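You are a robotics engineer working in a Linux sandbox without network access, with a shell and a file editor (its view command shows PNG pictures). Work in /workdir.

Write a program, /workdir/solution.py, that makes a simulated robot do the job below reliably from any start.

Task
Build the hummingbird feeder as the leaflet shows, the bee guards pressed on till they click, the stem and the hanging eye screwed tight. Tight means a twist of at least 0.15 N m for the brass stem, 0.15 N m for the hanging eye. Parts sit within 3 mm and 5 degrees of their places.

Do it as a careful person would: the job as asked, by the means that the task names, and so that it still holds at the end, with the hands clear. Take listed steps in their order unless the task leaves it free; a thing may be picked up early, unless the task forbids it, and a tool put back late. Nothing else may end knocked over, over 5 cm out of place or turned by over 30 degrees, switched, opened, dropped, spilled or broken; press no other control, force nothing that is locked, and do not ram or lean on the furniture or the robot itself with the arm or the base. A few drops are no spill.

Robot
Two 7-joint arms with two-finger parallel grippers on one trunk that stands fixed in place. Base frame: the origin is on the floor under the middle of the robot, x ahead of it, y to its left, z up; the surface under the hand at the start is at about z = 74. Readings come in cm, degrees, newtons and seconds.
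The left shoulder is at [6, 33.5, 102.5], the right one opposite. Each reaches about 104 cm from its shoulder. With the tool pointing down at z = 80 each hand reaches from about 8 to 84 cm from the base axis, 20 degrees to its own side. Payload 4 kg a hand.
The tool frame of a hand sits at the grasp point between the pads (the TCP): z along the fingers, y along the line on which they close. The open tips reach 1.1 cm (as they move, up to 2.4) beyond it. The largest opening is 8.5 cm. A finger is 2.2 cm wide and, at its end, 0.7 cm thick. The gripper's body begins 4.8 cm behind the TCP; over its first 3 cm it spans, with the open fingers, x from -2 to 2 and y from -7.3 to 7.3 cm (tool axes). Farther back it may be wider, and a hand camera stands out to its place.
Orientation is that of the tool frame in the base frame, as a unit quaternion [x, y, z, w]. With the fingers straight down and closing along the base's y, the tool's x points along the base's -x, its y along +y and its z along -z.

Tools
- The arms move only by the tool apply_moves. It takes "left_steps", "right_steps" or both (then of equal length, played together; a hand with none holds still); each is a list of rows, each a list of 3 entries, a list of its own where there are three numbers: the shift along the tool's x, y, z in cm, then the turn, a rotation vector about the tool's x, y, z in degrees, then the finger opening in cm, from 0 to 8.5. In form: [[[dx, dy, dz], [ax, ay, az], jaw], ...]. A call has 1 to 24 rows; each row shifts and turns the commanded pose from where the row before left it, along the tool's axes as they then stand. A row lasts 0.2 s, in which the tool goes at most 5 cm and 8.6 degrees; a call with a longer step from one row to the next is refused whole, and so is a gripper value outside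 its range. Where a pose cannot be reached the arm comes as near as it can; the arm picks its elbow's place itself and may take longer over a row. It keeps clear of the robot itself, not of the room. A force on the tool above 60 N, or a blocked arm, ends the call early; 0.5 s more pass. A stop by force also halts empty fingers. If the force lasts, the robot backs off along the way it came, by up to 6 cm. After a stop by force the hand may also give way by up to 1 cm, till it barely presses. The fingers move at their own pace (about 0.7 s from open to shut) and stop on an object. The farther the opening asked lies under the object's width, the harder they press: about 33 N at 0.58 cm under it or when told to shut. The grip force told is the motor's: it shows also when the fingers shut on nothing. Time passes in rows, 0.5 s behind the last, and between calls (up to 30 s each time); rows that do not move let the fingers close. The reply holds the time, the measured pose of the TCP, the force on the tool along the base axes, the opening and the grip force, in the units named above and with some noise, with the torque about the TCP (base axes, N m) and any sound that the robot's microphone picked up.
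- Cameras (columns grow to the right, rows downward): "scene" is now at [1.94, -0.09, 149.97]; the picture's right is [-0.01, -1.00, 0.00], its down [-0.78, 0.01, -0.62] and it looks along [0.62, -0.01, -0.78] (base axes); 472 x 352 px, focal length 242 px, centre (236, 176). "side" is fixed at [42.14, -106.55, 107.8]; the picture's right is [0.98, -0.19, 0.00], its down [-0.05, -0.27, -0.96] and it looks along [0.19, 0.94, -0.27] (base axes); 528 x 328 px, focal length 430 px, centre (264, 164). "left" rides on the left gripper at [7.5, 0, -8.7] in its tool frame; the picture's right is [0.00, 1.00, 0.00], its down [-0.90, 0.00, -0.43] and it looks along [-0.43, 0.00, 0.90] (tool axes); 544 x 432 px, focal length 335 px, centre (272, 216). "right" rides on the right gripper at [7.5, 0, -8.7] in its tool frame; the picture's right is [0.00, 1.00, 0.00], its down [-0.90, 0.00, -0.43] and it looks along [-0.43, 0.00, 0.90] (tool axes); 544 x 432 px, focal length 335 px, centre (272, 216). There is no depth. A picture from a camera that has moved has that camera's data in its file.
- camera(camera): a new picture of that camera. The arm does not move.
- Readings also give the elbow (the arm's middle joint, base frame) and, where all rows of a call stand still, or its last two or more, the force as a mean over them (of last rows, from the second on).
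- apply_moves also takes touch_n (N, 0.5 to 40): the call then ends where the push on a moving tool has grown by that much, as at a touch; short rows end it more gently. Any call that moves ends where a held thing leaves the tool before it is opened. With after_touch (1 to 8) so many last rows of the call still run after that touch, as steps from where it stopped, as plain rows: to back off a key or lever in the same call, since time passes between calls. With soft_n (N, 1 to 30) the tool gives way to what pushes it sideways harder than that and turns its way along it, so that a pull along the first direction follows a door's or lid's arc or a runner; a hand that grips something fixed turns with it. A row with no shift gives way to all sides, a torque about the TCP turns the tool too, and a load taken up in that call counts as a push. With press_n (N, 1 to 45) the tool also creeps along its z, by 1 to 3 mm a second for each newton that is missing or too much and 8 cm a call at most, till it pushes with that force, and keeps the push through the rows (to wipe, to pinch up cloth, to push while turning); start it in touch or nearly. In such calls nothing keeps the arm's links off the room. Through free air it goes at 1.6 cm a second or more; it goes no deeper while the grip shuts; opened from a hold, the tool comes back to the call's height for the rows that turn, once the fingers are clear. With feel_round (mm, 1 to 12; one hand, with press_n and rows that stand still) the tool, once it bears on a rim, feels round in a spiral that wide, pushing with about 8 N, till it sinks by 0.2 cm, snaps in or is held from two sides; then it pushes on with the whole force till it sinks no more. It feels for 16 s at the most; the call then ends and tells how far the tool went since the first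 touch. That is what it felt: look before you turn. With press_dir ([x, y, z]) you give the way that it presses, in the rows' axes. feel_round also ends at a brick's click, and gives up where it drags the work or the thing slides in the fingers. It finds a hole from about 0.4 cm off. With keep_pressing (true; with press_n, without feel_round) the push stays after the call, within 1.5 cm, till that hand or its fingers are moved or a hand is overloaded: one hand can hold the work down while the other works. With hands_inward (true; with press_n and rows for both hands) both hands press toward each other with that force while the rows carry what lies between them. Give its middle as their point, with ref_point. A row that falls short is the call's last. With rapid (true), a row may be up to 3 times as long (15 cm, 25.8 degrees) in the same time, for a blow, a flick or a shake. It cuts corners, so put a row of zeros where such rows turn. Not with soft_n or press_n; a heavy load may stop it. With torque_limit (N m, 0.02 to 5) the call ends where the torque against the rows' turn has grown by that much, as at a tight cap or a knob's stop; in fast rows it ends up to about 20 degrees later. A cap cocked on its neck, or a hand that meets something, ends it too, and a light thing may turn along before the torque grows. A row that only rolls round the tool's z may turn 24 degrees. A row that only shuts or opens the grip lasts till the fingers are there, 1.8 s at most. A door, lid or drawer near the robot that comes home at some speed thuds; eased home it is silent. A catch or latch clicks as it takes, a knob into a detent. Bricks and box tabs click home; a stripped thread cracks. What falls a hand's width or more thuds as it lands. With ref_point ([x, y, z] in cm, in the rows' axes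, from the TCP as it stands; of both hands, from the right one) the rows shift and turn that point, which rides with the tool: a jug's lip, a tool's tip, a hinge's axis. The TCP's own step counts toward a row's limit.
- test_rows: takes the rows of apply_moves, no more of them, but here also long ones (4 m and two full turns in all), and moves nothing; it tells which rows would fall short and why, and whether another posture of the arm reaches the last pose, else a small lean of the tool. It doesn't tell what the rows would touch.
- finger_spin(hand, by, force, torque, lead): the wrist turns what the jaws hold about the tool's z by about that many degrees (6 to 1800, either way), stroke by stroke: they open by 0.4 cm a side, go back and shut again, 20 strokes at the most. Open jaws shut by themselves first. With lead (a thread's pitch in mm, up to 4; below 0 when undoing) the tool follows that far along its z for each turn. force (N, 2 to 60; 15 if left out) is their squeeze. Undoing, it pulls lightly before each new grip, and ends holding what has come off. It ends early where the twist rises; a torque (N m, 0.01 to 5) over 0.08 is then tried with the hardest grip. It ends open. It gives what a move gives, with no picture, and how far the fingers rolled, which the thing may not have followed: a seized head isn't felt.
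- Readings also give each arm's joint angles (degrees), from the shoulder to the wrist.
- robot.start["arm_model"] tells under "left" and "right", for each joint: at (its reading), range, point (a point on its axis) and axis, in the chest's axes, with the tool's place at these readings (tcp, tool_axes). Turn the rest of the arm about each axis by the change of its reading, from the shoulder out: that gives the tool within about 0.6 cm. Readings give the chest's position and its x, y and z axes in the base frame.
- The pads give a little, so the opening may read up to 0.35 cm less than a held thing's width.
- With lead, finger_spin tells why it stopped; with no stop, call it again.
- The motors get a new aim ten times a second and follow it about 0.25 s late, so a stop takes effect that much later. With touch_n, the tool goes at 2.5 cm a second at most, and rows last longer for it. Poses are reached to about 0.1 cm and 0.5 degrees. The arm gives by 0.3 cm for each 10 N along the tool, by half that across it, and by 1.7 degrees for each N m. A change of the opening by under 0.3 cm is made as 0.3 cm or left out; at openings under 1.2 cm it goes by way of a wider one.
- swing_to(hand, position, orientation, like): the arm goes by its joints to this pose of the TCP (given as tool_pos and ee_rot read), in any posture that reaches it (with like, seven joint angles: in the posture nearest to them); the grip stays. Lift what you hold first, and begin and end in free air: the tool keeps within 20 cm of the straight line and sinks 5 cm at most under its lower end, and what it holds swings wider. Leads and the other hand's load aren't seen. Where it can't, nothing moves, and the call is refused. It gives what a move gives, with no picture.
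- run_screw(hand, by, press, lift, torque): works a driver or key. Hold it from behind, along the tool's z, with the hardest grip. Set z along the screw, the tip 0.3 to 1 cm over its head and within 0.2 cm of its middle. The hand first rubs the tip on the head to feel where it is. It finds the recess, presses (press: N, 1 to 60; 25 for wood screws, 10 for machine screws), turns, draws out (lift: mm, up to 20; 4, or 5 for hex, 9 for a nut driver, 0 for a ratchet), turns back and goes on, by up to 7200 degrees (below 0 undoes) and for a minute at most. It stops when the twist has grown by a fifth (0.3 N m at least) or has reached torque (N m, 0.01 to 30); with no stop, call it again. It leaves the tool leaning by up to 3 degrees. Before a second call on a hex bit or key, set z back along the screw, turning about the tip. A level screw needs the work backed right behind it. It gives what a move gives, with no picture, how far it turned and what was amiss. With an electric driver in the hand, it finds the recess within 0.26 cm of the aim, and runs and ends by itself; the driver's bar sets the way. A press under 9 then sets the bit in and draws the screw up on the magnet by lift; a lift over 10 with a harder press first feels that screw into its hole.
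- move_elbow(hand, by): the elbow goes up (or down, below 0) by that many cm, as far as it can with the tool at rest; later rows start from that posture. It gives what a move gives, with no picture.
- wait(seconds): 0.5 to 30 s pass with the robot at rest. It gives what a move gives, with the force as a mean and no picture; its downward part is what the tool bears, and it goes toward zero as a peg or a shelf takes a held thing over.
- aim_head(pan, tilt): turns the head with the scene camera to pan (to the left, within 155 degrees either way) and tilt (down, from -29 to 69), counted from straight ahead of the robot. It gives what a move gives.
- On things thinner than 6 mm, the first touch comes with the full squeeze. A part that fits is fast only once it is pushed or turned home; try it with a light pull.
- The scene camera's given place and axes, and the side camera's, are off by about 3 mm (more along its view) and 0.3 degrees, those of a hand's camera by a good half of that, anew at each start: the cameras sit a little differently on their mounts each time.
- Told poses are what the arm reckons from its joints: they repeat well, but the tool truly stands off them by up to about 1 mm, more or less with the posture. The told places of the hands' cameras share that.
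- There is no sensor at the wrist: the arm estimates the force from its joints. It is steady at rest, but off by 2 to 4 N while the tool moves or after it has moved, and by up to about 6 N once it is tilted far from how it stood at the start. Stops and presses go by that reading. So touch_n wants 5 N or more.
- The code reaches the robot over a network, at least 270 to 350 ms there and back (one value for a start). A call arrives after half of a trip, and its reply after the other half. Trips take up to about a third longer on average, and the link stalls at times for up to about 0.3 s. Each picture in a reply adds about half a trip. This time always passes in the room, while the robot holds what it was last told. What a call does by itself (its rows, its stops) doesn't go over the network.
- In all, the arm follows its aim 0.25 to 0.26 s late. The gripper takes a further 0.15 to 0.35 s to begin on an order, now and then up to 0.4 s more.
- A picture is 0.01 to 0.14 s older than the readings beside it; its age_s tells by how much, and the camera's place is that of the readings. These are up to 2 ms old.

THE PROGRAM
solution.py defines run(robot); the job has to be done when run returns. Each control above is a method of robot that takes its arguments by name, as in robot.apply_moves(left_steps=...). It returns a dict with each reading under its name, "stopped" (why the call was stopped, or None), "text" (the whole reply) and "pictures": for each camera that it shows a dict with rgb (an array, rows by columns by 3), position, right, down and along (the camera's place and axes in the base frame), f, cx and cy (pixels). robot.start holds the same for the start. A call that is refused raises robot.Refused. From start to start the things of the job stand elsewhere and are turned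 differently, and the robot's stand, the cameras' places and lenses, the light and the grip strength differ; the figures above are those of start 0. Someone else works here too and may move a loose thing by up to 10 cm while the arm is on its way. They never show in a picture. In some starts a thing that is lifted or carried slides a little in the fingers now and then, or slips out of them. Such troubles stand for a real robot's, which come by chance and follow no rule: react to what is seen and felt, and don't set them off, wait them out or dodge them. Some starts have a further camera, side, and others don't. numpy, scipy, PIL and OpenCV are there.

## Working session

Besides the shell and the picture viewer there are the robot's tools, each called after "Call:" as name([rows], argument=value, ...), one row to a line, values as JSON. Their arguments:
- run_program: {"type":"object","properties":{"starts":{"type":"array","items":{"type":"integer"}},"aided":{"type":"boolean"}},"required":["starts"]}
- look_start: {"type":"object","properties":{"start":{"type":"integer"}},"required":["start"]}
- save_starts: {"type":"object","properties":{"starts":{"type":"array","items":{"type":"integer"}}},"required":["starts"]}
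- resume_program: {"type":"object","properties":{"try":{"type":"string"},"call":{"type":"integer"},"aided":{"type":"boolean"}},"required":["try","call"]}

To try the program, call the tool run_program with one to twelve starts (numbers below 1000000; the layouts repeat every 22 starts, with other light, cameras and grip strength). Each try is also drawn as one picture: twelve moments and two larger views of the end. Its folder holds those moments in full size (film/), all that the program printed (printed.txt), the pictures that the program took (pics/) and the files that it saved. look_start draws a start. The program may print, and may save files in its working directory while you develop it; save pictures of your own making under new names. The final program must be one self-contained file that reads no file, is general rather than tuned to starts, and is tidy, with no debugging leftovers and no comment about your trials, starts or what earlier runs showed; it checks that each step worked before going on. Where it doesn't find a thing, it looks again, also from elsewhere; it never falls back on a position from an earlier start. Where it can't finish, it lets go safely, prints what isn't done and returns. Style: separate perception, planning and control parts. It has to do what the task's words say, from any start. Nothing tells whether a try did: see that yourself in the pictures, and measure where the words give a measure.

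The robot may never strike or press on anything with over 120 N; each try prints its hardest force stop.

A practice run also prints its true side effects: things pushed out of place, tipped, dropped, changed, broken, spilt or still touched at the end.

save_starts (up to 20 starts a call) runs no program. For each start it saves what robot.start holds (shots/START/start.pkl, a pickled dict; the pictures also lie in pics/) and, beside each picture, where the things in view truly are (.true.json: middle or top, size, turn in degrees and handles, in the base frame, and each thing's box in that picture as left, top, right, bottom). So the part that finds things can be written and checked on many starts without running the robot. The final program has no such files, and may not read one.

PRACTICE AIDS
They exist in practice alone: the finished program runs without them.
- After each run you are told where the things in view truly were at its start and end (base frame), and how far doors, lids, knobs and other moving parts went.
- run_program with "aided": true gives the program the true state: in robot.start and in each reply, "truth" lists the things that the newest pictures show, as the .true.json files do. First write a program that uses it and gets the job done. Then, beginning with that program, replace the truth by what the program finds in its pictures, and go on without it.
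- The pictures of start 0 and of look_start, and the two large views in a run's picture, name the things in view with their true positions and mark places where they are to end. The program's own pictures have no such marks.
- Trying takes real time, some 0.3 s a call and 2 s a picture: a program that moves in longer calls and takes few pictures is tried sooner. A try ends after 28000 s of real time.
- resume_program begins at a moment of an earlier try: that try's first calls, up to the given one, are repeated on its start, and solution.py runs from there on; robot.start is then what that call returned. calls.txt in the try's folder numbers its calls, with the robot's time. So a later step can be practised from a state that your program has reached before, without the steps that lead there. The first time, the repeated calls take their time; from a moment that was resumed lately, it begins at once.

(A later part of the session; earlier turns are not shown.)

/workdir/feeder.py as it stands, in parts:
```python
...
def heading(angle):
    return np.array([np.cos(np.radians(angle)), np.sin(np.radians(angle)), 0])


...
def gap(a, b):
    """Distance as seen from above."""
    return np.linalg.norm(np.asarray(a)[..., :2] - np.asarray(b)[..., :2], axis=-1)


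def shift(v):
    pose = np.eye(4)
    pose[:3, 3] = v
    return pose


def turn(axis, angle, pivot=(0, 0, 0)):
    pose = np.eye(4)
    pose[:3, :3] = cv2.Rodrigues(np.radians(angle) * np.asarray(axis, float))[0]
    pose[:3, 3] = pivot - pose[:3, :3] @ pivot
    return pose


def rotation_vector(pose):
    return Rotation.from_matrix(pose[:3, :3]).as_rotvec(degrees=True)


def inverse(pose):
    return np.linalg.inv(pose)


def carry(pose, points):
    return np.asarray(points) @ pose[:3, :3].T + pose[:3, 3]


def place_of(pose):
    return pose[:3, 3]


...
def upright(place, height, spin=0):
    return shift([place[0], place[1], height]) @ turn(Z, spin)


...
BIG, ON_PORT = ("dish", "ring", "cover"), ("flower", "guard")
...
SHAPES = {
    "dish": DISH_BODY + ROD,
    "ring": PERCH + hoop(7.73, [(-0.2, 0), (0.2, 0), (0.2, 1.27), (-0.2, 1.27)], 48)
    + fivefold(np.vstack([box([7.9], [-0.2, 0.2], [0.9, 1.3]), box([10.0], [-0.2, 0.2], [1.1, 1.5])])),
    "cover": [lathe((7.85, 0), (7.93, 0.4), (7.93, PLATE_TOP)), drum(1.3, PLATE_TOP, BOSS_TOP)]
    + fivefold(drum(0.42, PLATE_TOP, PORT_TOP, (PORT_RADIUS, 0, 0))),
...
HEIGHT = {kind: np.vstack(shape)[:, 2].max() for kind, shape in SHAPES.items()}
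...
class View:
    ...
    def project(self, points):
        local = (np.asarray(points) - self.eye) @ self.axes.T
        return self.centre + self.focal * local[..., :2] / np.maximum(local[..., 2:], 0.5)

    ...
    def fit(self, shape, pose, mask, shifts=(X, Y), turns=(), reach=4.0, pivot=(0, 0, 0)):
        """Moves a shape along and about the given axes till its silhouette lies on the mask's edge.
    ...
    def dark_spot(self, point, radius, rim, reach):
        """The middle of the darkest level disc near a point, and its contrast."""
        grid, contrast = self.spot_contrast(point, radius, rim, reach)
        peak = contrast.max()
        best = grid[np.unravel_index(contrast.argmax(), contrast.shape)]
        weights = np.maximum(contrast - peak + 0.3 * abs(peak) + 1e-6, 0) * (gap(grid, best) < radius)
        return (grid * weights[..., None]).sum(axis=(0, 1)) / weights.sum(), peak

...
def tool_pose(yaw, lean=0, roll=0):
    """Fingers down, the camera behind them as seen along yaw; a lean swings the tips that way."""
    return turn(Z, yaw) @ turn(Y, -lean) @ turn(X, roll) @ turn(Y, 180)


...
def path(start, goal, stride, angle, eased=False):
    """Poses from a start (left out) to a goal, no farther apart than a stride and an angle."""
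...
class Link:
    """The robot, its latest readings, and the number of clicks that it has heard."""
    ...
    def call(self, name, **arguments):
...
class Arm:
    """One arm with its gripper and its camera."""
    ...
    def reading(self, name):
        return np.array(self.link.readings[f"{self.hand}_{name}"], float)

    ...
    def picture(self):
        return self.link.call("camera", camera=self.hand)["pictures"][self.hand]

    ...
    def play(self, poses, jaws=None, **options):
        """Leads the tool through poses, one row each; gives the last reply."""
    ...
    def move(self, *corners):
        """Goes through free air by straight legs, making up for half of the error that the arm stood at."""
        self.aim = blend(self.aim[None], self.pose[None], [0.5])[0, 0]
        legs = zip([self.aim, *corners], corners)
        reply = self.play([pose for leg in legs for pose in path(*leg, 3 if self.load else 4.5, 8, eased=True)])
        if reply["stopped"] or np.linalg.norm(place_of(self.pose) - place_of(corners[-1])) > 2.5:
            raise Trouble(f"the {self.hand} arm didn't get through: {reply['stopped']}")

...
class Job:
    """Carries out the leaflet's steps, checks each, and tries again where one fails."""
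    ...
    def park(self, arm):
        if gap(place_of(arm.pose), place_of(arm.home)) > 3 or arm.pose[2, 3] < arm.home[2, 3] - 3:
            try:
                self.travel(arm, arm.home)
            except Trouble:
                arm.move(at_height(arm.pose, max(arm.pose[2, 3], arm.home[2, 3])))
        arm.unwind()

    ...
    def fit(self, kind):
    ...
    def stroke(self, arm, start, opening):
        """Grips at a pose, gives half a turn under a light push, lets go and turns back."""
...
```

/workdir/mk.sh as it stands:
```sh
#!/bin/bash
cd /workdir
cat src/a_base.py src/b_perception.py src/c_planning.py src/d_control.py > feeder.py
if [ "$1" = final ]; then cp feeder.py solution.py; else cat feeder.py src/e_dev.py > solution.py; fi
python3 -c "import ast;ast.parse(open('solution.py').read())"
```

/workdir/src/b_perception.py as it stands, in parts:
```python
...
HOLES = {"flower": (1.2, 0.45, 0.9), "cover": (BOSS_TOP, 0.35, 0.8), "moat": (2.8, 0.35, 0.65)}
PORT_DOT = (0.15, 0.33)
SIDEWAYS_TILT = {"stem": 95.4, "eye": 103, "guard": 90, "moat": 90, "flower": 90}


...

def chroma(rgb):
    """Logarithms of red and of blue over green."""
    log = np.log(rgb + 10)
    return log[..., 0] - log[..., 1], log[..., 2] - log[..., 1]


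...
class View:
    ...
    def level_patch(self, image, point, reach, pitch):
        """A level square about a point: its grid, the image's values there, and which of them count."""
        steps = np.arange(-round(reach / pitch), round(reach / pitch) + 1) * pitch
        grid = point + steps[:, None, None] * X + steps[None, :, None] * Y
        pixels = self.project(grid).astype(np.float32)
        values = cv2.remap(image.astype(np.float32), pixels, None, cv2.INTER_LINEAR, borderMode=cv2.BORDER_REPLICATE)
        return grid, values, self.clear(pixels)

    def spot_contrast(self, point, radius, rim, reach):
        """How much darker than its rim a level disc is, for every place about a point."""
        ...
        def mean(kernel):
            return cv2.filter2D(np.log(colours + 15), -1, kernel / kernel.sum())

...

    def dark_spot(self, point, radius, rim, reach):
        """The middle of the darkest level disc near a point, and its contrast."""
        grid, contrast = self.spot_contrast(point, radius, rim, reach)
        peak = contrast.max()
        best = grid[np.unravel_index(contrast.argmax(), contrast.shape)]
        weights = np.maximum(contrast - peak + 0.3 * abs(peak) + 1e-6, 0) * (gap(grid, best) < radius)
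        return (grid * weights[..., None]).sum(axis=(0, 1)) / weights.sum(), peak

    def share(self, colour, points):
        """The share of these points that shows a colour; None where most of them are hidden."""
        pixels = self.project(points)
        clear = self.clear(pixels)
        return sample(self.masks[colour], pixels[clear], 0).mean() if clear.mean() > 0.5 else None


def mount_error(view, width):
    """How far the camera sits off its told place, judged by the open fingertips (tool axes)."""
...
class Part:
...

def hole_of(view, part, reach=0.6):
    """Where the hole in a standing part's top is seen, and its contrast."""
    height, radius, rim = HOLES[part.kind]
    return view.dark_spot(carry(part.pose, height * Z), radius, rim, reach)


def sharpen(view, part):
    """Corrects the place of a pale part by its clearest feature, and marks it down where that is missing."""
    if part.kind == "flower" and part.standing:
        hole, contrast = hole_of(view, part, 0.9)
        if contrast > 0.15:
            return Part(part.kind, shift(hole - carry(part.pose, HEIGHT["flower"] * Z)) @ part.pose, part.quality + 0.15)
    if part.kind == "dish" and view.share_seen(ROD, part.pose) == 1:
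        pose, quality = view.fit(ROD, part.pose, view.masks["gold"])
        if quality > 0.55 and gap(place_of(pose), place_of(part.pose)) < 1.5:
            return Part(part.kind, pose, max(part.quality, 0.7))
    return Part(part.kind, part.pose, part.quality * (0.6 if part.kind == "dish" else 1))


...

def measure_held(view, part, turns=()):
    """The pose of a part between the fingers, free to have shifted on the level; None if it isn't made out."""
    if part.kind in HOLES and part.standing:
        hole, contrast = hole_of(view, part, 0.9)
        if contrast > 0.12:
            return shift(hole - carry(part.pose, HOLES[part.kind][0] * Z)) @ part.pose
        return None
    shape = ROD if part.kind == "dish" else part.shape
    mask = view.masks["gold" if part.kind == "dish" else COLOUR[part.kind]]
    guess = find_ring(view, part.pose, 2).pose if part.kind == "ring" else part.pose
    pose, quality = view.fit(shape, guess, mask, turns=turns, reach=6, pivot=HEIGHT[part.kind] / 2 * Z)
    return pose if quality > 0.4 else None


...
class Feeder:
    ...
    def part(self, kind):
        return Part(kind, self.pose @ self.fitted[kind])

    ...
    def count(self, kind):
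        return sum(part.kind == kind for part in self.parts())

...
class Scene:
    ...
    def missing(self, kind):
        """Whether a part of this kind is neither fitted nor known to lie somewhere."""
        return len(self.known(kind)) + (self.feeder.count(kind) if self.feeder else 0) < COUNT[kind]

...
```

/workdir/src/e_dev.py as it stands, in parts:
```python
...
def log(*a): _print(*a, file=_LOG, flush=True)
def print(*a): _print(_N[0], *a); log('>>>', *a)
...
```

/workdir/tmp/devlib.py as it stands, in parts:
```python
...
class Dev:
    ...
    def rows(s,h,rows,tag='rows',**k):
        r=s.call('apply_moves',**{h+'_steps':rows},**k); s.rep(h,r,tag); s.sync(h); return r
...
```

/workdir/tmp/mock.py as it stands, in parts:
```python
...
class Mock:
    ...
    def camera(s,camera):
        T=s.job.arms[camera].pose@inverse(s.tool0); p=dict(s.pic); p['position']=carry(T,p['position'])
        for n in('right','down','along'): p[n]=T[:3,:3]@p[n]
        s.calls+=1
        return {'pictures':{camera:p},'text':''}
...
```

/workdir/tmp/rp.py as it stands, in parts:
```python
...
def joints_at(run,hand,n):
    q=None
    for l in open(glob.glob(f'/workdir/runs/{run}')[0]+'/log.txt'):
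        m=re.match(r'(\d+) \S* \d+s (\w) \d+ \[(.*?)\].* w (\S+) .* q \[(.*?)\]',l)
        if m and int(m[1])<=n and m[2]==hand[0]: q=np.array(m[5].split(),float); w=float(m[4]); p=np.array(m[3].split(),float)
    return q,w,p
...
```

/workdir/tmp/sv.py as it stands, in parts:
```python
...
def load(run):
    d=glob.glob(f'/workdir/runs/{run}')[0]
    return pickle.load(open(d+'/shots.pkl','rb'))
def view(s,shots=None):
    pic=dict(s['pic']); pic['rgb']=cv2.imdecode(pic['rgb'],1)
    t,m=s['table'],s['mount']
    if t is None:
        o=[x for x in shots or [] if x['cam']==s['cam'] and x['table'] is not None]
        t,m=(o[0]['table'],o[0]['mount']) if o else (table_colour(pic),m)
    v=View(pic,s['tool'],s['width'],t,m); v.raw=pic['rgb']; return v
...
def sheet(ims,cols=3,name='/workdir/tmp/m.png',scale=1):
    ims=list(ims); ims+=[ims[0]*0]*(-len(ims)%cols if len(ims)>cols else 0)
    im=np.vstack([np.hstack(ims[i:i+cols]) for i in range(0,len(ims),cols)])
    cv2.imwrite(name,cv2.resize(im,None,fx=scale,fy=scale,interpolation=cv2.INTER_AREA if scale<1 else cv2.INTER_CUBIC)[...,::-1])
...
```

View /workdir/tmp/m.png

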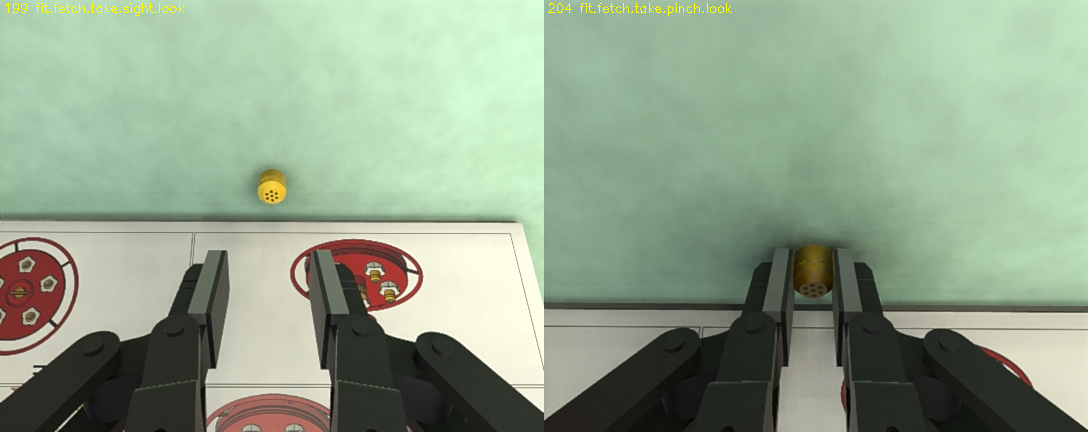

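```bash
cd /workdir; cat > tmp/gd.py <<'E'
import sys; sys.path[:0]=['/workdir/tmp']
from sv import *
crops=[]
for run in ('023_start11','023_start1','023_start2','022_start0'):
    S=load(run)
    for s in S:
        t=s['tag']
        if not s['truth'] or s['table'] is None: continue
        G=[x for x in s['truth'] if x['name']=='bee guard' and gap(x['centre'],place_of(s['tool']))<3.5 and x['centre'][2]<place_of(s['tool'])[2]]
        G=[g for g in G if t.endswith('sight.look') and g['centre'][2]<75 or t.endswith('pinch.look') and g['centre'][2]<75 or 'line_up' in t and g['centre'][2]>81]
        if not G: continue
        g=min(G,key=lambda x:gap(x['centre'],place_of(s['tool']))); v=view(s,S)
        pose=upright(g['centre'],g['centre'][2]-0.785)
        p,q=v.fit(SHAPES['guard'],pose,v.masks['gold'])
        out=[]
        for r,rim in((0.36,0.6),):
            d,c=v.dark_spot(carry(pose,1.57*Z),r,rim,0.6); out.append((((d-place_of(pose))@s['tool'][:3,:2]).round(2).tolist(),round(float(c),2)))
        print(run[4:],s['n'],t[-12:],'sil',((place_of(p)-place_of(pose))@s['tool'][:3,:2]).round(2),out)
        u=v.project(place_of(pose)+Z).astype(int); crops.append(v.raw[u[1]-35:u[1]+35,u[0]-30:u[0]+30])
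sheet(crops,12,scale=1.8)
E
python3 tmp/gd.py
```

```text
start11 222 e.sight.look sil [ 0.01 -0.13] [([0.05, -0.13], 0.26)]
start11 226 e.pinch.look sil [ 0.09 -0.1 ] [([0.31, 0.39], 0.37)]
start11 228 line_up.look sil [ 0.07 -0.07] [([0.31, 0.43], 0.38)]
start11 236 e.sight.look sil [ 0.05 -0.13] [([0.07, -0.12], 0.24)]
start11 240 e.pinch.look sil [ 0.03 -0.07] [([0.37, 0.38], 0.31)]
start11 242 line_up.look sil [ 0.17 -0.11] [([0.45, 0.35], 0.4)]
start11 256 e.sight.look sil [-0.05 -0.09] [([-0.02, -0.06], 0.23)]
start11 260 e.pinch.look sil [ 0.07 -0.16] [([0.41, 0.36], 0.32)]
start11 262 line_up.look sil [ 0.13 -0.05] [([0.35, 0.44], 0.27)]
start11 270 e.sight.look sil [ 0.03 -0.06] [([0.04, -0.04], 0.2)]
start11 274 e.pinch.look sil [ 0.03 -0.14] [([0.36, 0.37], 0.32)]
start11 276 line_up.look sil [ 0.1  -0.01] [([-0.36, -0.37], 0.24)]
start11 290 e.sight.look sil [ 0.   -0.05] [([0.02, -0.04], 0.15)]
start11 294 e.pinch.look sil [ 0.05 -0.02] [([0.28, 0.5], 0.37)]
start11 297 line_up.look sil [ 0.11 -0.01] [([0.44, -0.36], 0.24)]
start1 185 e.sight.look sil [-0.11 -0.05] [([-0.09, -0.05], 0.17)]
start1 189 e.pinch.look sil [-0.12 -0.09] [([0.2, 0.47], 0.51)]
start1 191 line_up.look sil [-0.1  -0.02] [([0.26, -0.51], 0.4)]
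start1 199 e.sight.look sil [-0.03 -0.15] [([-0.36, -0.06], 0.21)]
start1 204 e.pinch.look sil [ 0.   -0.22] [([0.04, 0.29], 0.51)]
start2 260 e.sight.look sil [-0.04  0.07] [([0.4, 0.07], 0.23)]
start2 264 e.pinch.look sil [0.03 0.01] [([0.68, -0.43], 0.44)]
start0 351 e.sight.look sil [-0.3  -0.18] [([0.05, -0.58], 0.17)]
start0 355 e.pinch.look sil [-0.17 -0.17] [([0.22, 0.43], 0.37)]
start0 357 line_up.look sil [-0.09 -0.22] [([0.28, 0.42], 0.43)]
start0 365 e.sight.look sil [-0.21 -0.11] [([-0.0, -0.54], 0.16)]
start0 370 e.pinch.look sil [-0.18 -0.15] [([0.21, 0.39], 0.38)]
start0 372 line_up.look sil [-0.03 -0.15] [([0.3, 0.46], 0.34)]
start0 382 e.sight.look sil [-0.07 -0.19] [([-0.08, -0.2], 0.09)]
start0 386 e.pinch.look sil [-0.07 -0.23] [([0.39, 0.34], 0.33)]
start0 388 line_up.look sil [-0.11 -0.15] [([0.29, 0.47], 0.37)]
```

View /workdir/tmp/m.png

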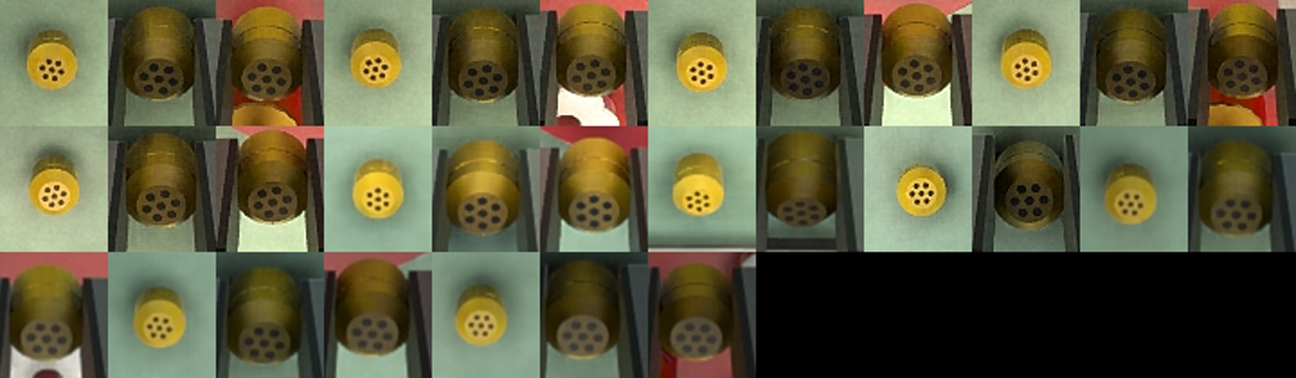

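```bash
cd /workdir; python3 - <<'E'
p='src/b_perception.py'; s=open(p).read()
def rep(a,b):
    global s
    assert s.count(a)==1,(a,s.count(a)); s=s.replace(a,b)
rep('''    def dark_spot(self, point, radius, rim, reach):
        """The middle of the darkest level disc near a point, and its contrast."""
        grid, contrast = self.spot_contrast(point, radius, rim, reach)
        peak = contrast.max()
        best = grid[np.unravel_index(contrast.argmax(), contrast.shape)]
        weights = np.maximum(contrast - peak + 0.3 * abs(peak) + 1e-6, 0) * (gap(grid, best) < radius)
        return (grid * weights[..., None]).sum(axis=(0, 1)) / weights.sum(), peak
''','''    def dark_spot(self, point, radius, rim, reach):
        """The middle of the darkest level disc near a point, and its contrast."""
        return peak_of(*self.spot_contrast(point, radius, rim, reach), radius)

    def rosette(self, point, reach):
        """The middle of a level pattern of six dots round a seventh near a point, and its contrast."""
        pitch = 0.03
        grid, shade, clear = self.level_patch(np.log(self.rgb[..., 0] + 15), point, reach + 0.6, pitch)
        dots = cv2.GaussianBlur(shade, (0, 0), 0.13 / pitch) - cv2.GaussianBlur(shade, (0, 0), 0.04 / pitch)
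        contrast = np.full(dots.shape, -1.0)
        for spin in range(0, 60, 10):
            offsets = [0 * X] + [ROSETTE / pitch * heading(spin + 60 * k) for k in range(6)]
            seven = np.array([np.roll(dots, -np.round(offset[:2]).astype(int), (0, 1)) for offset in offsets])
            contrast = np.maximum(contrast, (seven.mean(axis=0) + seven.min(axis=0)) / 2)
        return peak_of(grid, np.where(clear & (gap(grid, point) <= reach), contrast, -1), 0.12)
''')
rep('''def chroma(rgb):''','''def peak_of(grid, values, radius):
    """The middle of the highest peak of values on a grid, and its height."""
    peak, best = values.max(), grid[np.unravel_index(values.argmax(), values.shape)]
    weights = np.maximum(values - peak + 0.3 * abs(peak) + 1e-6, 0) * (gap(grid, best) < radius)
    return (grid * weights[..., None]).sum(axis=(0, 1)) / weights.sum(), peak


def chroma(rgb):''')
rep('''PORT_DOT = (0.15, 0.33)
''','''PORT_DOT = (0.15, 0.33)
ROSETTE = 0.3
''')
open(p,'w').write(s)
E
./mk.sh; python3 - <<'E'
s=open('/workdir/tmp/gd.py').read()
s=s.replace("for r,rim in((0.36,0.6),):","for r in(0.27,0.3,0.33):").replace("d,c=v.dark_spot(carry(pose,1.57*Z),r,rim,0.6)","feeder.ROSETTE=r; d,c=v.rosette(carry(pose,1.57*Z),0.7)").replace("crops=[]","import feeder; crops=[]")
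s=s.replace("t[-12:],'sil'","t[-12:-5],'neg',round(float(v.rosette(carry(pose,1.57*Z)+1.1*s['tool'][:3,0],0.5)[1]),3),'sil'").replace("round(float(c),2)","round(float(c),3)")
exec(s)
E
```

```text
start11 222 e.sight neg 0.032 sil [ 0.01 -0.13] [([0.05, -0.13], 0.294), ([0.05, -0.13], 0.327), ([0.05, -0.13], 0.33)]
start11 226 e.pinch neg 0.018 sil [ 0.09 -0.1 ] [([0.05, -0.1], 0.284), ([0.06, -0.1], 0.336), ([0.06, -0.1], 0.337)]
start11 228 line_up neg 0.056 sil [ 0.07 -0.07] [([0.04, -0.1], 0.233), ([0.04, -0.1], 0.279), ([0.03, -0.1], 0.265)]
start11 236 e.sight neg 0.032 sil [ 0.05 -0.13] [([0.06, -0.12], 0.312), ([0.06, -0.12], 0.356), ([0.07, -0.12], 0.286)]
start11 240 e.pinch neg 0.014 sil [ 0.03 -0.07] [([-0.01, -0.08], 0.311), ([-0.0, -0.09], 0.345), ([-0.0, -0.09], 0.293)]
start11 242 line_up neg 0.039 sil [ 0.17 -0.11] [([0.15, -0.09], 0.207), ([0.15, -0.09], 0.237), ([0.14, -0.09], 0.236)]
start11 256 e.sight neg 0.029 sil [-0.05 -0.09] [([-0.02, -0.06], 0.277), ([-0.02, -0.07], 0.345), ([-0.02, -0.06], 0.324)]
start11 260 e.pinch neg 0.01 sil [ 0.07 -0.16] [([0.03, -0.13], 0.219), ([0.02, -0.13], 0.256), ([0.03, -0.14], 0.246)]
start11 262 line_up neg 0.048 sil [ 0.13 -0.05] [([0.12, -0.05], 0.224), ([0.12, -0.05], 0.281), ([0.12, -0.05], 0.263)]
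start11 270 e.sight neg 0.036 sil [ 0.03 -0.06] [([0.04, -0.04], 0.254), ([0.04, -0.04], 0.318), ([0.04, -0.04], 0.304)]
start11 274 e.pinch neg 0.012 sil [ 0.03 -0.14] [([-0.0, -0.13], 0.261), ([-0.0, -0.13], 0.293), ([-0.01, -0.13], 0.291)]
start11 276 line_up neg 0.054 sil [ 0.1  -0.01] [([0.09, -0.03], 0.193), ([0.09, -0.02], 0.225), ([0.09, -0.02], 0.226)]
start11 290 e.sight neg 0.045 sil [ 0.   -0.05] [([0.02, -0.06], 0.261), ([0.03, -0.05], 0.288), ([0.03, -0.06], 0.23)]
start11 294 e.pinch neg 0.016 sil [ 0.05 -0.02] [([0.02, -0.04], 0.281), ([0.03, -0.05], 0.312), ([0.02, -0.04], 0.245)]
start11 297 line_up neg 0.037 sil [ 0.11 -0.01] [([0.1, 0.01], 0.264), ([0.1, 0.01], 0.293), ([0.1, 0.01], 0.291)]
start1 185 e.sight neg 0.019 sil [-0.11 -0.05] [([-0.09, -0.04], 0.189), ([-0.09, -0.05], 0.226), ([-0.09, -0.05], 0.215)]
start1 189 e.pinch neg 0.023 sil [-0.12 -0.09] [([-0.15, -0.09], 0.23), ([-0.15, -0.1], 0.298), ([-0.15, -0.1], 0.273)]
start1 191 line_up neg 0.022 sil [-0.1  -0.02] [([-0.13, -0.04], 0.259), ([-0.13, -0.04], 0.316), ([-0.13, -0.04], 0.307)]
start1 199 e.sight neg 0.017 sil [-0.03 -0.15] [([-0.41, -0.16], 0.16), ([-0.41, -0.16], 0.194), ([-0.41, -0.17], 0.187)]
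start1 204 e.pinch neg 0.029 sil [ 0.   -0.22] [([-0.44, -0.22], 0.136), ([-0.44, -0.22], 0.16), ([-0.45, -0.22], 0.16)]
start2 260 e.sight neg 0.042 sil [-0.04  0.07] [([0.41, 0.07], 0.323), ([0.41, 0.07], 0.381), ([0.42, 0.07], 0.361)]
start2 264 e.pinch neg 0.016 sil [0.03 0.01] [([0.43, 0.04], 0.324), ([0.43, 0.04], 0.379), ([0.43, 0.05], 0.381)]
start0 351 e.sight neg 0.017 sil [-0.3  -0.18] [([-0.25, -0.18], 0.156), ([-0.25, -0.18], 0.198), ([-0.25, -0.18], 0.202)]
start0 355 e.pinch neg 0.023 sil [-0.17 -0.17] [([-0.19, -0.15], 0.188), ([-0.19, -0.16], 0.233), ([-0.19, -0.15], 0.221)]
start0 357 line_up neg 0.037 sil [-0.09 -0.22] [([-0.11, -0.2], 0.161), ([-0.12, -0.2], 0.196), ([-0.11, -0.2], 0.178)]
start0 365 e.sight neg 0.031 sil [-0.21 -0.11] [([-0.17, -0.12], 0.169), ([-0.17, -0.12], 0.202), ([-0.17, -0.12], 0.2)]
start0 370 e.pinch neg 0.007 sil [-0.18 -0.15] [([-0.23, -0.16], 0.195), ([-0.22, -0.15], 0.233), ([-0.22, -0.15], 0.229)]
start0 372 line_up neg 0.041 sil [-0.03 -0.15] [([-0.05, -0.15], 0.173), ([-0.05, -0.15], 0.185), ([0.0, -0.47], 0.126)]
start0 382 e.sight neg 0.031 sil [-0.07 -0.19] [([-0.04, -0.2], 0.153), ([-0.04, -0.2], 0.191), ([-0.04, -0.2], 0.179)]
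start0 386 e.pinch neg 0.023 sil [-0.07 -0.23] [([-0.09, -0.27], 0.135), ([-0.09, -0.27], 0.161), ([-0.1, -0.27], 0.144)]
start0 388 line_up neg 0.022 sil [-0.11 -0.15] [([-0.12, -0.15], 0.132), ([-0.12, -0.16], 0.149), ([-0.12, -0.16], 0.143)]
```

```bash
cd /workdir; sed -i 's/^ROSETTE = 0.3$/ROSETTE = 0.31/' src/b_perception.py; ./mk.sh; python3 - <<'E'
import sys; sys.path[:0]=['/workdir/tmp']
from sv import *
for run in ('022_start0','023_start11'):
  S=load(run)
  for i,s in enumerate(S):
    if 'line_up' in s['tag'] and s['load'][0]=='guard':
        out=[]
        j=max(k for k in range(i) if S[k]['tag'].endswith('pinch.look'))
        for t in (S[j],s):
            v=view(t,S); d,c=v.rosette(carry(t['tool']@s['load'][1],1.57*Z),0.6); out.append((v.project(d).round(1).tolist(),t['width'],carry(inverse(t['tool']),v.eye).round(2).tolist(),(v.axes[2]@t['tool'][:3,:3]).round(4).tolist()))
        print(s['n'],out)
E
```

```text
357 [([274.4, 279.8], 1.58, [7.17, -0.26, -8.33], [-0.4307, -0.0012, 0.9025]), ([274.2, 280.0], 1.58, [7.2, -0.27, -8.34], [-0.4303, 0.0001, 0.9027])]
372 [([274.4, 281.4], 1.55, [7.13, -0.25, -8.37], [-0.4308, 0.002, 0.9024]), ([274.2, 281.4], 1.55, [7.28, -0.26, -8.36], [-0.4295, 0.0018, 0.9029])]
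388 [([274.4, 285.7], 1.58, [7.24, -0.31, -8.35], [-0.4313, -0.0011, 0.9022]), ([274.2, 285.8], 1.58, [7.28, -0.27, -8.35], [-0.4304, -0.0004, 0.9027])]
228 [([270.6, 277.5], 1.59, [7.44, -0.15, -8.72], [-0.4299, 0.0016, 0.9029]), ([270.7, 277.6], 1.59, [7.5, -0.14, -8.71], [-0.4312, -0.0004, 0.9023])]
242 [([270.9, 280.5], 1.52, [7.44, -0.13, -8.75], [-0.4303, 0.001, 0.9026]), ([270.9, 280.5], 1.52, [7.52, -0.18, -8.72], [-0.4316, 0.001, 0.902])]
262 [([270.8, 279.0], 1.56, [7.39, -0.13, -8.75], [-0.4295, 0.0015, 0.9031]), ([270.8, 278.9], 1.56, [7.53, -0.11, -8.8], [-0.4293, -0.0005, 0.9032])]
276 [([270.6, 282.1], 1.56, [7.42, -0.17, -8.74], [-0.4309, 0.0012, 0.9024]), ([270.7, 282.2], 1.56, [7.51, -0.02, -8.73], [-0.43, -0.001, 0.9028])]
297 [([271.0, 280.0], 1.52, [7.49, -0.14, -8.71], [-0.43, -0.0005, 0.9028]), ([270.9, 280.1], 1.52, [7.55, -0.09, -8.82], [-0.4307, -0.0007, 0.9024])]
```

```bash
cd /workdir; python3 - <<'E'
import sys; sys.path[:0]=['/workdir/tmp']
from rp import *
run='023_start11'; S=load(run); rows=[]
for s in S:
    q,w,p=joints_at(run,s['cam'],s['n'])
    rows.append((s['n'],s['tag'][-22:],place_of(s['tool'])-p,carry(inverse(s['tool']),s['pic']['position'])-[7.5,0,-8.7],s['pic'].get('age_s')))
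for r in rows[28:60]: print(*r)
print(S[0]['pic'].keys(), S[30]['pic']['position'],S[30]['pic']['right'])
E
```

```text
101 .fetch.take.pinch.look [0. 0. 0.] [-0.02  0.01 -0.07] 0.09
103 fit.line_up.look [0. 0. 0.] [ 0.02  0.02 -0.05] 0.069
107 down.sight_feeder.look [0. 0. 0.] [ 0.04  0.04 -0.05] 0.087
109 down.sight_feeder.look [0. 0. 0.] [-0.03  0.01 -0.09] 0.079
111 down.sight_feeder.look [0. 0. 0.] [ 0.02  0.1  -0.06] 0.08
113 down.sight_feeder.look [0. 0. 0.] [ 0.03  0.01 -0.1 ] 0.075
115 down.sight_feeder.look [0. 0. 0.] [ 0.06  0.07 -0.04] 0.089
117 down.sight_feeder.look [0. 0. 0.] [ 0.06  0.03 -0.03] 0.086
119 down.sight_feeder.look [0. 0. 0.] [ 0.04  0.   -0.03] 0.076
121 down.sight_feeder.look [0. 0. 0.] [ 0.06  0.03 -0.03] 0.088
123 down.sight_feeder.look [0. 0. 0.] [-0.02 -0.07  0.02] 0.066
125 down.sight_feeder.look [0. 0. 0.] [-0.   -0.01 -0.07] 0.072
131 en_stem.hold_down.look [-0.05 -0.01  0.  ] [-0.01 -0.02 -0.09] 0.066
147 .fetch.take.sight.look [0. 0. 0.] [ 0.1  -0.04 -0.02] 0.072
151 .fetch.take.pinch.look [0. 0. 0.] [ 0.07 -0.05 -0.03] 0.082
153 fit.line_up.look [0. 0. 0.] [ 0.12  0.05 -0.03] 0.09
158 fit.confirm.look [0. 0. 0.] [ 0.09  0.   -0.02] 0.084
160 .fetch.take.sight.look [0. 0. 0.] [ 0.09 -0.03 -0.03] 0.065
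164 .fetch.take.pinch.look [0. 0. 0.] [ 0.09 -0.03 -0.02] 0.077
166 fit.line_up.look [0. 0. 0.] [ 0.02  0.08 -0.02] 0.073
171 fit.confirm.look [0. 0. 0.] [ 0.06  0.13 -0.02] 0.088
173 .fetch.take.sight.look [0. 0. 0.] [ 0.06 -0.02 -0.06] 0.082
177 .fetch.take.pinch.look [0. 0. 0.] [ 0.1   0.03 -0.02] 0.083
179 fit.line_up.look [0. 0. 0.] [ 0.04  0.09 -0.02] 0.063
184 fit.confirm.look [0. 0. 0.] [0.02 0.08 0.01] 0.072
186 .fetch.take.sight.look [0. 0. 0.] [ 0.05 -0.04 -0.02] 0.089
191 .fetch.take.pinch.look [0. 0. 0.] [ 0.09 -0.01 -0.03] 0.083
194 fit.line_up.look [0. 0. 0.] [ 0.09  0.03 -0.07] 0.076
199 fit.confirm.look [0. 0. 0.] [0.08 0.02 0.02] 0.073
201 .fetch.take.sight.look [0. 0. 0.] [ 0.09 -0.06 -0.04] 0.095
206 .fetch.take.pinch.look [0. 0. 0.] [ 0.09 -0.04 -0.02] 0.085
209 fit.line_up.look [0. 0. 0.] [ 0.03 -0.08 -0.05] 0.074
dict_keys(['position', 'right', 'down', 'along', 'f', 'cx', 'cy', 'age_s', 'rgb']) [50.53  5.55 96.64] [ 1.   -0.05 -0.  ]
```

```bash
cd /workdir; cat feeder.py > solution.py; cat >> solution.py <<'E'

def run(robot):
    np.set_printoptions(suppress=True, precision=2, linewidth=200)
    job = Job(robot); a = job.arms['left']; job.park(job.arms['right']); job.park(a)
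    p0 = robot.start['pictures']['left']
    for k, (x, y, yaw) in enumerate(((50, 20, 30), (60, 5, -40), (45, 0, -75), (55, 0, -75))):
        goal = shift([x, y, 95]) @ tool_pose(yaw)
        a.move(goal); out = [place_of(a.pose) - place_of(goal)]
        r = robot.camera(camera='left')
        if k == 0: print([key for key in r])
        out.append(np.array(r['pictures']['left']['position']) - carry(goal, [7.5, 0, -8.7]))
        for t in (0.5, 0.5, 1, 2):
            job.link.call('wait', seconds=t); out.append(place_of(a.pose) - place_of(goal))
        print(*out)
    print('q', a.joints, a.reading('elbow'))
    job.stroke(a, a.aim, 3.2); print('q', a.joints, a.reading('elbow'), place_of(a.pose))
    r = job.link.call('move_elbow', hand='left', by=30); print('q', a.joints, a.reading('elbow'), place_of(a.pose), r['time'], r['text'][-200:])
    start = a.aim
    for step, n in ((8, 22), (15, 12)):
        a.play([turn(Z, -step * (i + 1), place_of(start)) @ start for i in range(n)]); print(step, 'fwd', a.joints)
        a.play([turn(Z, -step * i, place_of(start)) @ start for i in range(n)][::-1]); print(step, 'back', a.joints)
E
```

```text
(no output)
```

Call:
run_program(starts=[0], aided=true)

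```text
start 0: the program crashed; ended at 46 s after 22 calls; force stops 0; side effects: none; picture: runs/024_start0/film.png
truly, at the start (base frame, cm): nectar dish middle [68.1, -3.5, 77.2], turned 57.0 degrees; perch ring middle [65.4, 23.5, 74.8], turned -76.0 degrees; feeder cover middle [63.2, -29.7, 75.4], turned -166.0 degrees; flower middle [47.5, 9.9, 74.6], turned 104.0 degrees; flower middle [86.9, -34.9, 74.6], turned 130.0 degrees; flower middle [63.2, -57.0, 74.6], turned 154.0 degrees; flower middle [44.2, -8.5, 74.6], turned 125.0 degrees; flower middle [48.7, -30.1, 74.6], turned -152.0 degrees; ant moat middle [34.6, 16.3, 75.4], turned 140.0 degrees; bee guard middle [73.7, -46.7, 74.8], turned 88.0 degrees; bee guard middle [46.8, -52.6, 74.8], turned 72.0 degrees; bee guard middle [68.8, -46.7, 74.8], turned 77.0 degrees; bee guard middle [65.1, -42.8, 74.8], turned -21.0 degrees; bee guard middle [46.0, -42.7, 74.8], turned 141.0 degrees; brass stem middle [42.9, 18.3, 75.0], turned -52.0 degrees; hanging eye middle [43.8, 37.4, 74.8], turned -132.0 degrees
truly, at the end (base frame, cm): nectar dish middle [68.1, -3.5, 77.2], turned 57.0 degrees; perch ring middle [65.4, 23.5, 74.8], turned -76.0 degrees; feeder cover middle [63.2, -29.7, 75.4], turned -166.0 degrees; flower middle [47.5, 9.9, 74.6], turned 104.0 degrees; flower middle [86.9, -34.9, 74.6], turned 130.0 degrees; flower middle [63.2, -57.0, 74.6], turned 154.0 degrees; flower middle [44.2, -8.5, 74.6], turned 125.0 degrees; flower middle [48.7, -30.1, 74.6], turned -152.0 degrees; ant moat middle [34.6, 16.3, 75.4], turned 140.0 degrees; bee guard middle [73.7, -46.7, 74.8], turned 88.0 degrees; bee guard middle [46.8, -52.6, 74.8], turned 72.0 degrees; bee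 guard middle [68.8, -46.7, 74.8], turned 77.0 degrees; bee guard middle [65.1, -42.8, 74.8], turned -21.0 degrees; bee guard middle [46.0, -42.7, 74.8], turned 141.0 degrees; brass stem middle [42.9, 18.3, 75.0], turned -52.0 degrees; hanging eye middle [43.8, 37.4, 74.8], turned -132.0 degrees
['stopped', 'text', 'taken', 'truth', 'pictures']
[ 0.07 -0.02  0.03] [ 0.04 -0.02  0.1 ] [0.05 0.02 0.05] [0.05 0.02 0.05] [0.05 0.02 0.05] [0.05 0.02 0.05]
[ 0.06 -0.05  0.1 ] [ 0.08 -0.    0.18] [ 0.06 -0.04  0.11] [ 0.06 -0.04  0.11] [ 0.06 -0.04  0.11] [ 0.06 -0.04  0.11]
[-0.01 -0.02  0.  ] [-0.05 -0.07  0.09] [ 0.01 -0.05  0.01] [ 0.01 -0.05  0.01] [ 0.01 -0.05  0.01] [ 0.01 -0.05  0.01]
Traceback (most recent call last):
  File "solution.py", line 1862, in run
    a.move(goal); out = [place_of(a.pose) - place_of(goal)]
    ~~~~~~^^^^^^
  File "solution.py", line 1368, in move
    raise Trouble(f"the {self.hand} arm didn't get through: {reply['stopped']}")
<run_path>.Trouble: the left arm didn't get through: None
```

```bash
cd /workdir; cat feeder.py > solution.py; cat >> solution.py <<'E'

def run(robot):
    np.set_printoptions(suppress=True, precision=2, linewidth=200)
    job = Job(robot); a = job.arms['left']; job.park(job.arms['right']); job.park(a)
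    def cam(p):
        T = shift(p['position']); T[:3, :3] = np.transpose([p['right'], p['down'], p['along']]); return T
    mount = inverse(cam(robot.start['pictures']['left'])) @ Arm(Link(robot), 'left').pose
    print(repr(robot.start['pictures']['left']['along']), robot.start['left_ee_rot'])
    for k, (x, y, yaw) in enumerate(((50, 20, 30), (60, 5, -40), (55, 0, -75))):
        goal = shift([x, y, 95]) @ tool_pose(yaw)
        err = lambda T: np.r_[place_of(T) - place_of(goal), rotation_vector(T @ inverse(goal))]
        try: a.move(goal)
        except Trouble: print(job.link.readings['text'][-300:])
        out = [err(a.pose), err(cam(a.picture()) @ mount)]
        job.link.call('wait', seconds=1); out += [err(a.pose), err(cam(a.picture()) @ mount)]
        print(*out, a.joints)
    print('q', a.joints, a.reading('elbow'))
    job.stroke(a, a.aim, 3.2); print('q', a.joints, a.reading('elbow'), place_of(a.pose))
    r = job.link.call('move_elbow', hand='left', by=30); print('q', a.joints, a.reading('elbow'), place_of(a.pose), r['time'], r['text'][-200:])
    start = a.aim
    for step, n in ((8, 22), (15, 12)):
        a.play([turn(Z, -step * (i + 1), place_of(start)) @ start for i in range(n)]); print(step, 'fwd', a.joints)
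        a.play([turn(Z, -step * i, place_of(start)) @ start for i in range(n)][::-1]); print(step, 'back', a.joints)
E
```

```text
(no output)
```

Call:
run_program(starts=[0], aided=true)

```text
start 0: the program ran to its end; ended at 48 s after 21 calls; force stops 0; side effects: none; picture: runs/025_start0/film.png
truly, at the start (base frame, cm): nectar dish middle [68.1, -3.5, 77.2], turned 57.0 degrees; perch ring middle [65.4, 23.5, 74.8], turned -76.0 degrees; feeder cover middle [63.2, -29.7, 75.4], turned -166.0 degrees; flower middle [47.5, 9.9, 74.6], turned 104.0 degrees; flower middle [86.9, -34.9, 74.6], turned 130.0 degrees; flower middle [63.2, -57.0, 74.6], turned 154.0 degrees; flower middle [44.2, -8.5, 74.6], turned 125.0 degrees; flower middle [48.7, -30.1, 74.6], turned -152.0 degrees; ant moat middle [34.6, 16.3, 75.4], turned 140.0 degrees; bee guard middle [73.7, -46.7, 74.8], turned 88.0 degrees; bee guard middle [46.8, -52.6, 74.8], turned 72.0 degrees; bee guard middle [68.8, -46.7, 74.8], turned 77.0 degrees; bee guard middle [65.1, -42.8, 74.8], turned -21.0 degrees; bee guard middle [46.0, -42.7, 74.8], turned 141.0 degrees; brass stem middle [42.9, 18.3, 75.0], turned -52.0 degrees; hanging eye middle [43.8, 37.4, 74.8], turned -132.0 degrees
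truly, at the end (base frame, cm): nectar dish middle [68.1, -3.5, 77.2], turned 57.0 degrees; perch ring middle [65.4, 23.5, 74.8], turned -76.0 degrees; feeder cover middle [63.2, -29.7, 75.4], turned -166.0 degrees; flower middle [47.5, 9.9, 74.6], turned 104.0 degrees; flower middle [86.9, -34.9, 74.6], turned 130.0 degrees; flower middle [63.2, -57.0, 74.6], turned 154.0 degrees; flower middle [44.2, -8.5, 74.6], turned 125.0 degrees; flower middle [48.7, -30.1, 74.6], turned -152.0 degrees; ant moat middle [34.6, 16.3, 75.4], turned 140.0 degrees; bee guard middle [73.7, -46.7, 74.8], turned 88.0 degrees; bee guard middle [46.8, -52.6, 74.8], turned 72.0 degrees; bee guard middle [68.8, -46.7, 74.8], turned 77.0 degrees; bee guard middle [65.1, -42.8, 74.8], turned -21.0 degrees; bee guard middle [46.0, -42.7, 74.8], turned 141.0 degrees; brass stem middle [42.9, 18.3, 75.0], turned -52.0 degrees; hanging eye middle [43.8, 37.4, 74.8], turned -132.0 degrees
array([ 0.43,  0.  , -0.9 ]) [0.0, 1.0, 0.0, 0.0]
[ 0.06  0.03 -0.07  0.11  0.03  0.02] [ 0.03 -0.02 -0.05  0.14 -0.01  0.04] [ 0.03  0.02 -0.03  0.11  0.03  0.02] [ 0.01 -0.01 -0.04  0.13 -0.02  0.07] [-17.3  36.7 -55.8  90.8  31.9  69.8 105.3]
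[ 0.01 -0.01 -0.14  0.12  0.32 -0.13] [ 0.01  0.01 -0.12  0.04  0.23  0.06] [ 0.04  0.02 -0.08  0.08  0.22  0.01] [ 0.01  0.02 -0.09  0.03  0.21  0.08] [  6.1  57.9 -63.1  54.   48.9  90.3 167.7]
[ 0.99  1.26 -0.13 -0.05 -0.25  8.83] [ 1.    1.24 -0.13 -0.04 -0.19  8.87] [ 0.98  1.25 -0.13 -0.05 -0.25  8.83] [ 1.    1.25 -0.13 -0.03 -0.19  8.88] [   9.    77.6 -111.5   59.6   89.9  114.6  175.3]
q [   9.    77.6 -111.5   59.6   89.9  114.6  175.3] [ 46.71  28.   112.09]
q [   9.4   79.5 -114.7   60.4   93.1  116.4  175.4] [ 46.91  27.7  110.68] [55.93  1.27 94.38]
q [   9.1   78.9 -113.4   60.3   91.9  115.6  175.4] [ 46.9   27.91 111.2 ] [55.94  1.27 94.42] 32.2 , -42.5, 91.4, 19.2, 69.0, 89.3]
right_elbow: [18.69, -46.99, 140.09]
chest position: [-0.01, -0.0, 102.48]
chest axes: [[1.0, 0.0, 0.0], [0.0, 1.0, 0.0], [0.0, 0.0, 1.0]]
head pan, tilt: [-0.7, 51.7]
8 fwd [   9.7   80.1 -116.1   60.6   94.4  117.4  175.2]
8 back [  6.3  62.2 -78.2  60.7  60.6  93.7   5.8]
15 fwd [   9.5   80.4 -116.4   61.8   94.5  117.4  175.3]
15 back [34.2 42.2  3.7 63.  -2.6 74.3 36.2]
```

```bash
cd /workdir; python3 - <<'E'
def edit(p,pairs):
    s=open(p).read()
    for a,b in pairs:
        assert s.count(a)==1,(a,s.count(a)); s=s.replace(a,b)
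    open(p,'w').write(s)
open('tmp/ed.py','w').write('''def edit(p,pairs):
    p='/workdir/src/'+p; s=open(p).read()
    for a,b in pairs:
        assert s.count(a)==1,(a,s.count(a)); s=s.replace(a,b)
    open(p,'w').write(s)
''')
edit('src/b_perception.py',[
('''def hole_of(view, part, reach=0.6):
    """Where the hole in a standing part's top is seen, and its contrast."""
    height, radius, rim = HOLES[part.kind]
    return view.dark_spot(carry(part.pose, height * Z), radius, rim, reach)
''','''def by_its_mark(view, part):
    """The pose of a standing part by the hole or the dots in its top; None if they aren't seen."""
    top = carry(part.pose, HEIGHT[part.kind] * Z)
    if part.kind == "guard":
        mark, contrast = view.rosette(top, 0.7)
    else:
        top = carry(part.pose, HOLES[part.kind][0] * Z)
        mark, contrast = view.dark_spot(top, *HOLES[part.kind][1:], 0.9)
    return shift(mark - top) @ part.pose if contrast > (0.085 if part.kind == "guard" else 0.13) else None
'''),
('''    if part.kind == "flower" and part.standing:
        hole, contrast = hole_of(view, part, 0.9)
        if contrast > 0.15:
            return Part(part.kind, shift(hole - carry(part.pose, HEIGHT["flower"] * Z)) @ part.pose, part.quality + 0.15)
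''','''    if part.kind in ON_PORT and part.standing and (pose := by_its_mark(view, part)) is not None:
        return Part(part.kind, pose, part.quality + 0.15)
'''),
('"""Corrects the place of a pale part by its clearest feature, and marks it down where that is missing."""','"""Corrects the place of a part by its clearest feature, and rates it lower where that is missing."""'),
('''    if part.kind in HOLES and part.standing:
        hole, contrast = hole_of(view, part, 0.9)
        if contrast > 0.12:
            return shift(hole - carry(part.pose, HOLES[part.kind][0] * Z)) @ part.pose
        return None
''','''    if part.kind in (*HOLES, "guard") and part.standing:
        return by_its_mark(view, part)
'''),
('def measure_held(view, part, turns=()):','def measure_held(view, part):'),
('view.fit(shape, guess, mask, turns=turns, reach=6, pivot=HEIGHT[part.kind] / 2 * Z)','view.fit(shape, guess, mask, reach=6)'),
])
E
./mk.sh; python3 - <<'E'
import sys; sys.path[:0]=['/workdir/tmp']
from sv import *
ims=[]
for run in ('022_start0','023_start11','023_start0','023_start1','023_start2'):
  S=load(run)
  for i,s in enumerate(S):
    if 'line_up' in s['tag'] and s['load'][0]=='stem':
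        out=[]
        j=max(k for k in range(i) if S[k]['tag'].endswith('pinch.look'))
        for shape in (SHAPES['stem'],SHAPES['stem'][1:],SHAPES['stem'][2:]):
          o=[]
          for t in (S[j],s):
            v=view(t,S); pose=t['tool']@s['load'][1]; p,q=v.fit(shape,pose,v.masks['gold'],reach=6); o+=[*((place_of(p)-place_of(pose))@t['tool'][:3,:2]).round(2).tolist(),round(float(q),2)]
          out.append(o)
        print(run,s['n'],*out)
        im=v.raw[160:350,222:322].copy(); m=v.raw.copy(); m[v.masks['gold']]=(255,255,0); m[v.hidden]//=2; ims+=[im,m[160:350,222:322]]
sheet(ims[6:],12,scale=1.1)
E
```

```text
022_start0 110 [0.0, -0.0, 0.87, -0.27, -0.01, 0.65] [-1.15, -0.09, 0.17, -1.08, -0.01, 0.29] [0.1, -0.0, 0.56, 0.15, 0.03, 0.67]
022_start0 126 [0.0, -0.0, 0.86, -0.41, 0.02, 0.63] [0.06, 0.01, 0.29, -1.28, 0.04, 0.24] [0.08, 0.01, 0.6, -0.01, 0.07, 0.64]
022_start0 142 [-0.0, -0.0, 0.87, -0.2, 0.0, 0.6] [-0.01, -0.04, 0.48, -0.86, 0.0, 0.43] [0.08, 0.02, 0.61, 0.27, 0.11, 0.67]
022_start0 158 [-0.0, 0.0, 0.86, -0.34, -0.04, 0.61] [-1.88, -0.73, 0.41, 0.05, -0.01, 0.29] [0.08, 0.02, 0.61, 0.07, 0.01, 0.68]
022_start0 174 [0.0, -0.0, 0.87, 0.11, -0.01, 0.63] [-2.49, -1.14, 0.68, 0.11, -0.01, 0.34] [0.08, 0.02, 0.6, 0.13, -0.0, 0.64]
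023_start11 103 [0.0, -0.0, 0.89, -0.37, 0.0, 0.63] [-1.29, -0.13, 0.34, -1.2, -0.04, 0.21] [0.09, 0.0, 0.57, 0.1, 0.01, 0.64]
023_start0 102 [-0.0, 0.0, 0.88, -0.36, 0.01, 0.65] [-2.5, -0.78, 0.65, -1.18, -0.03, 0.29] [0.07, 0.0, 0.56, 0.05, 0.04, 0.64]
023_start1 90 [-0.01, 0.0, 0.87, -0.38, -0.02, 0.64] [-1.18, -0.03, 0.18, -0.85, -0.0, 0.42] [-0.38, 0.66, 0.5, 0.06, -0.0, 0.68]
023_start2 114 [0.0, 0.0, 0.92, -0.42, -0.02, 0.66] [-1.32, 0.1, 0.21, -1.21, -0.15, 0.47] [0.21, 0.42, 0.62, -0.0, -0.06, 0.57]
```

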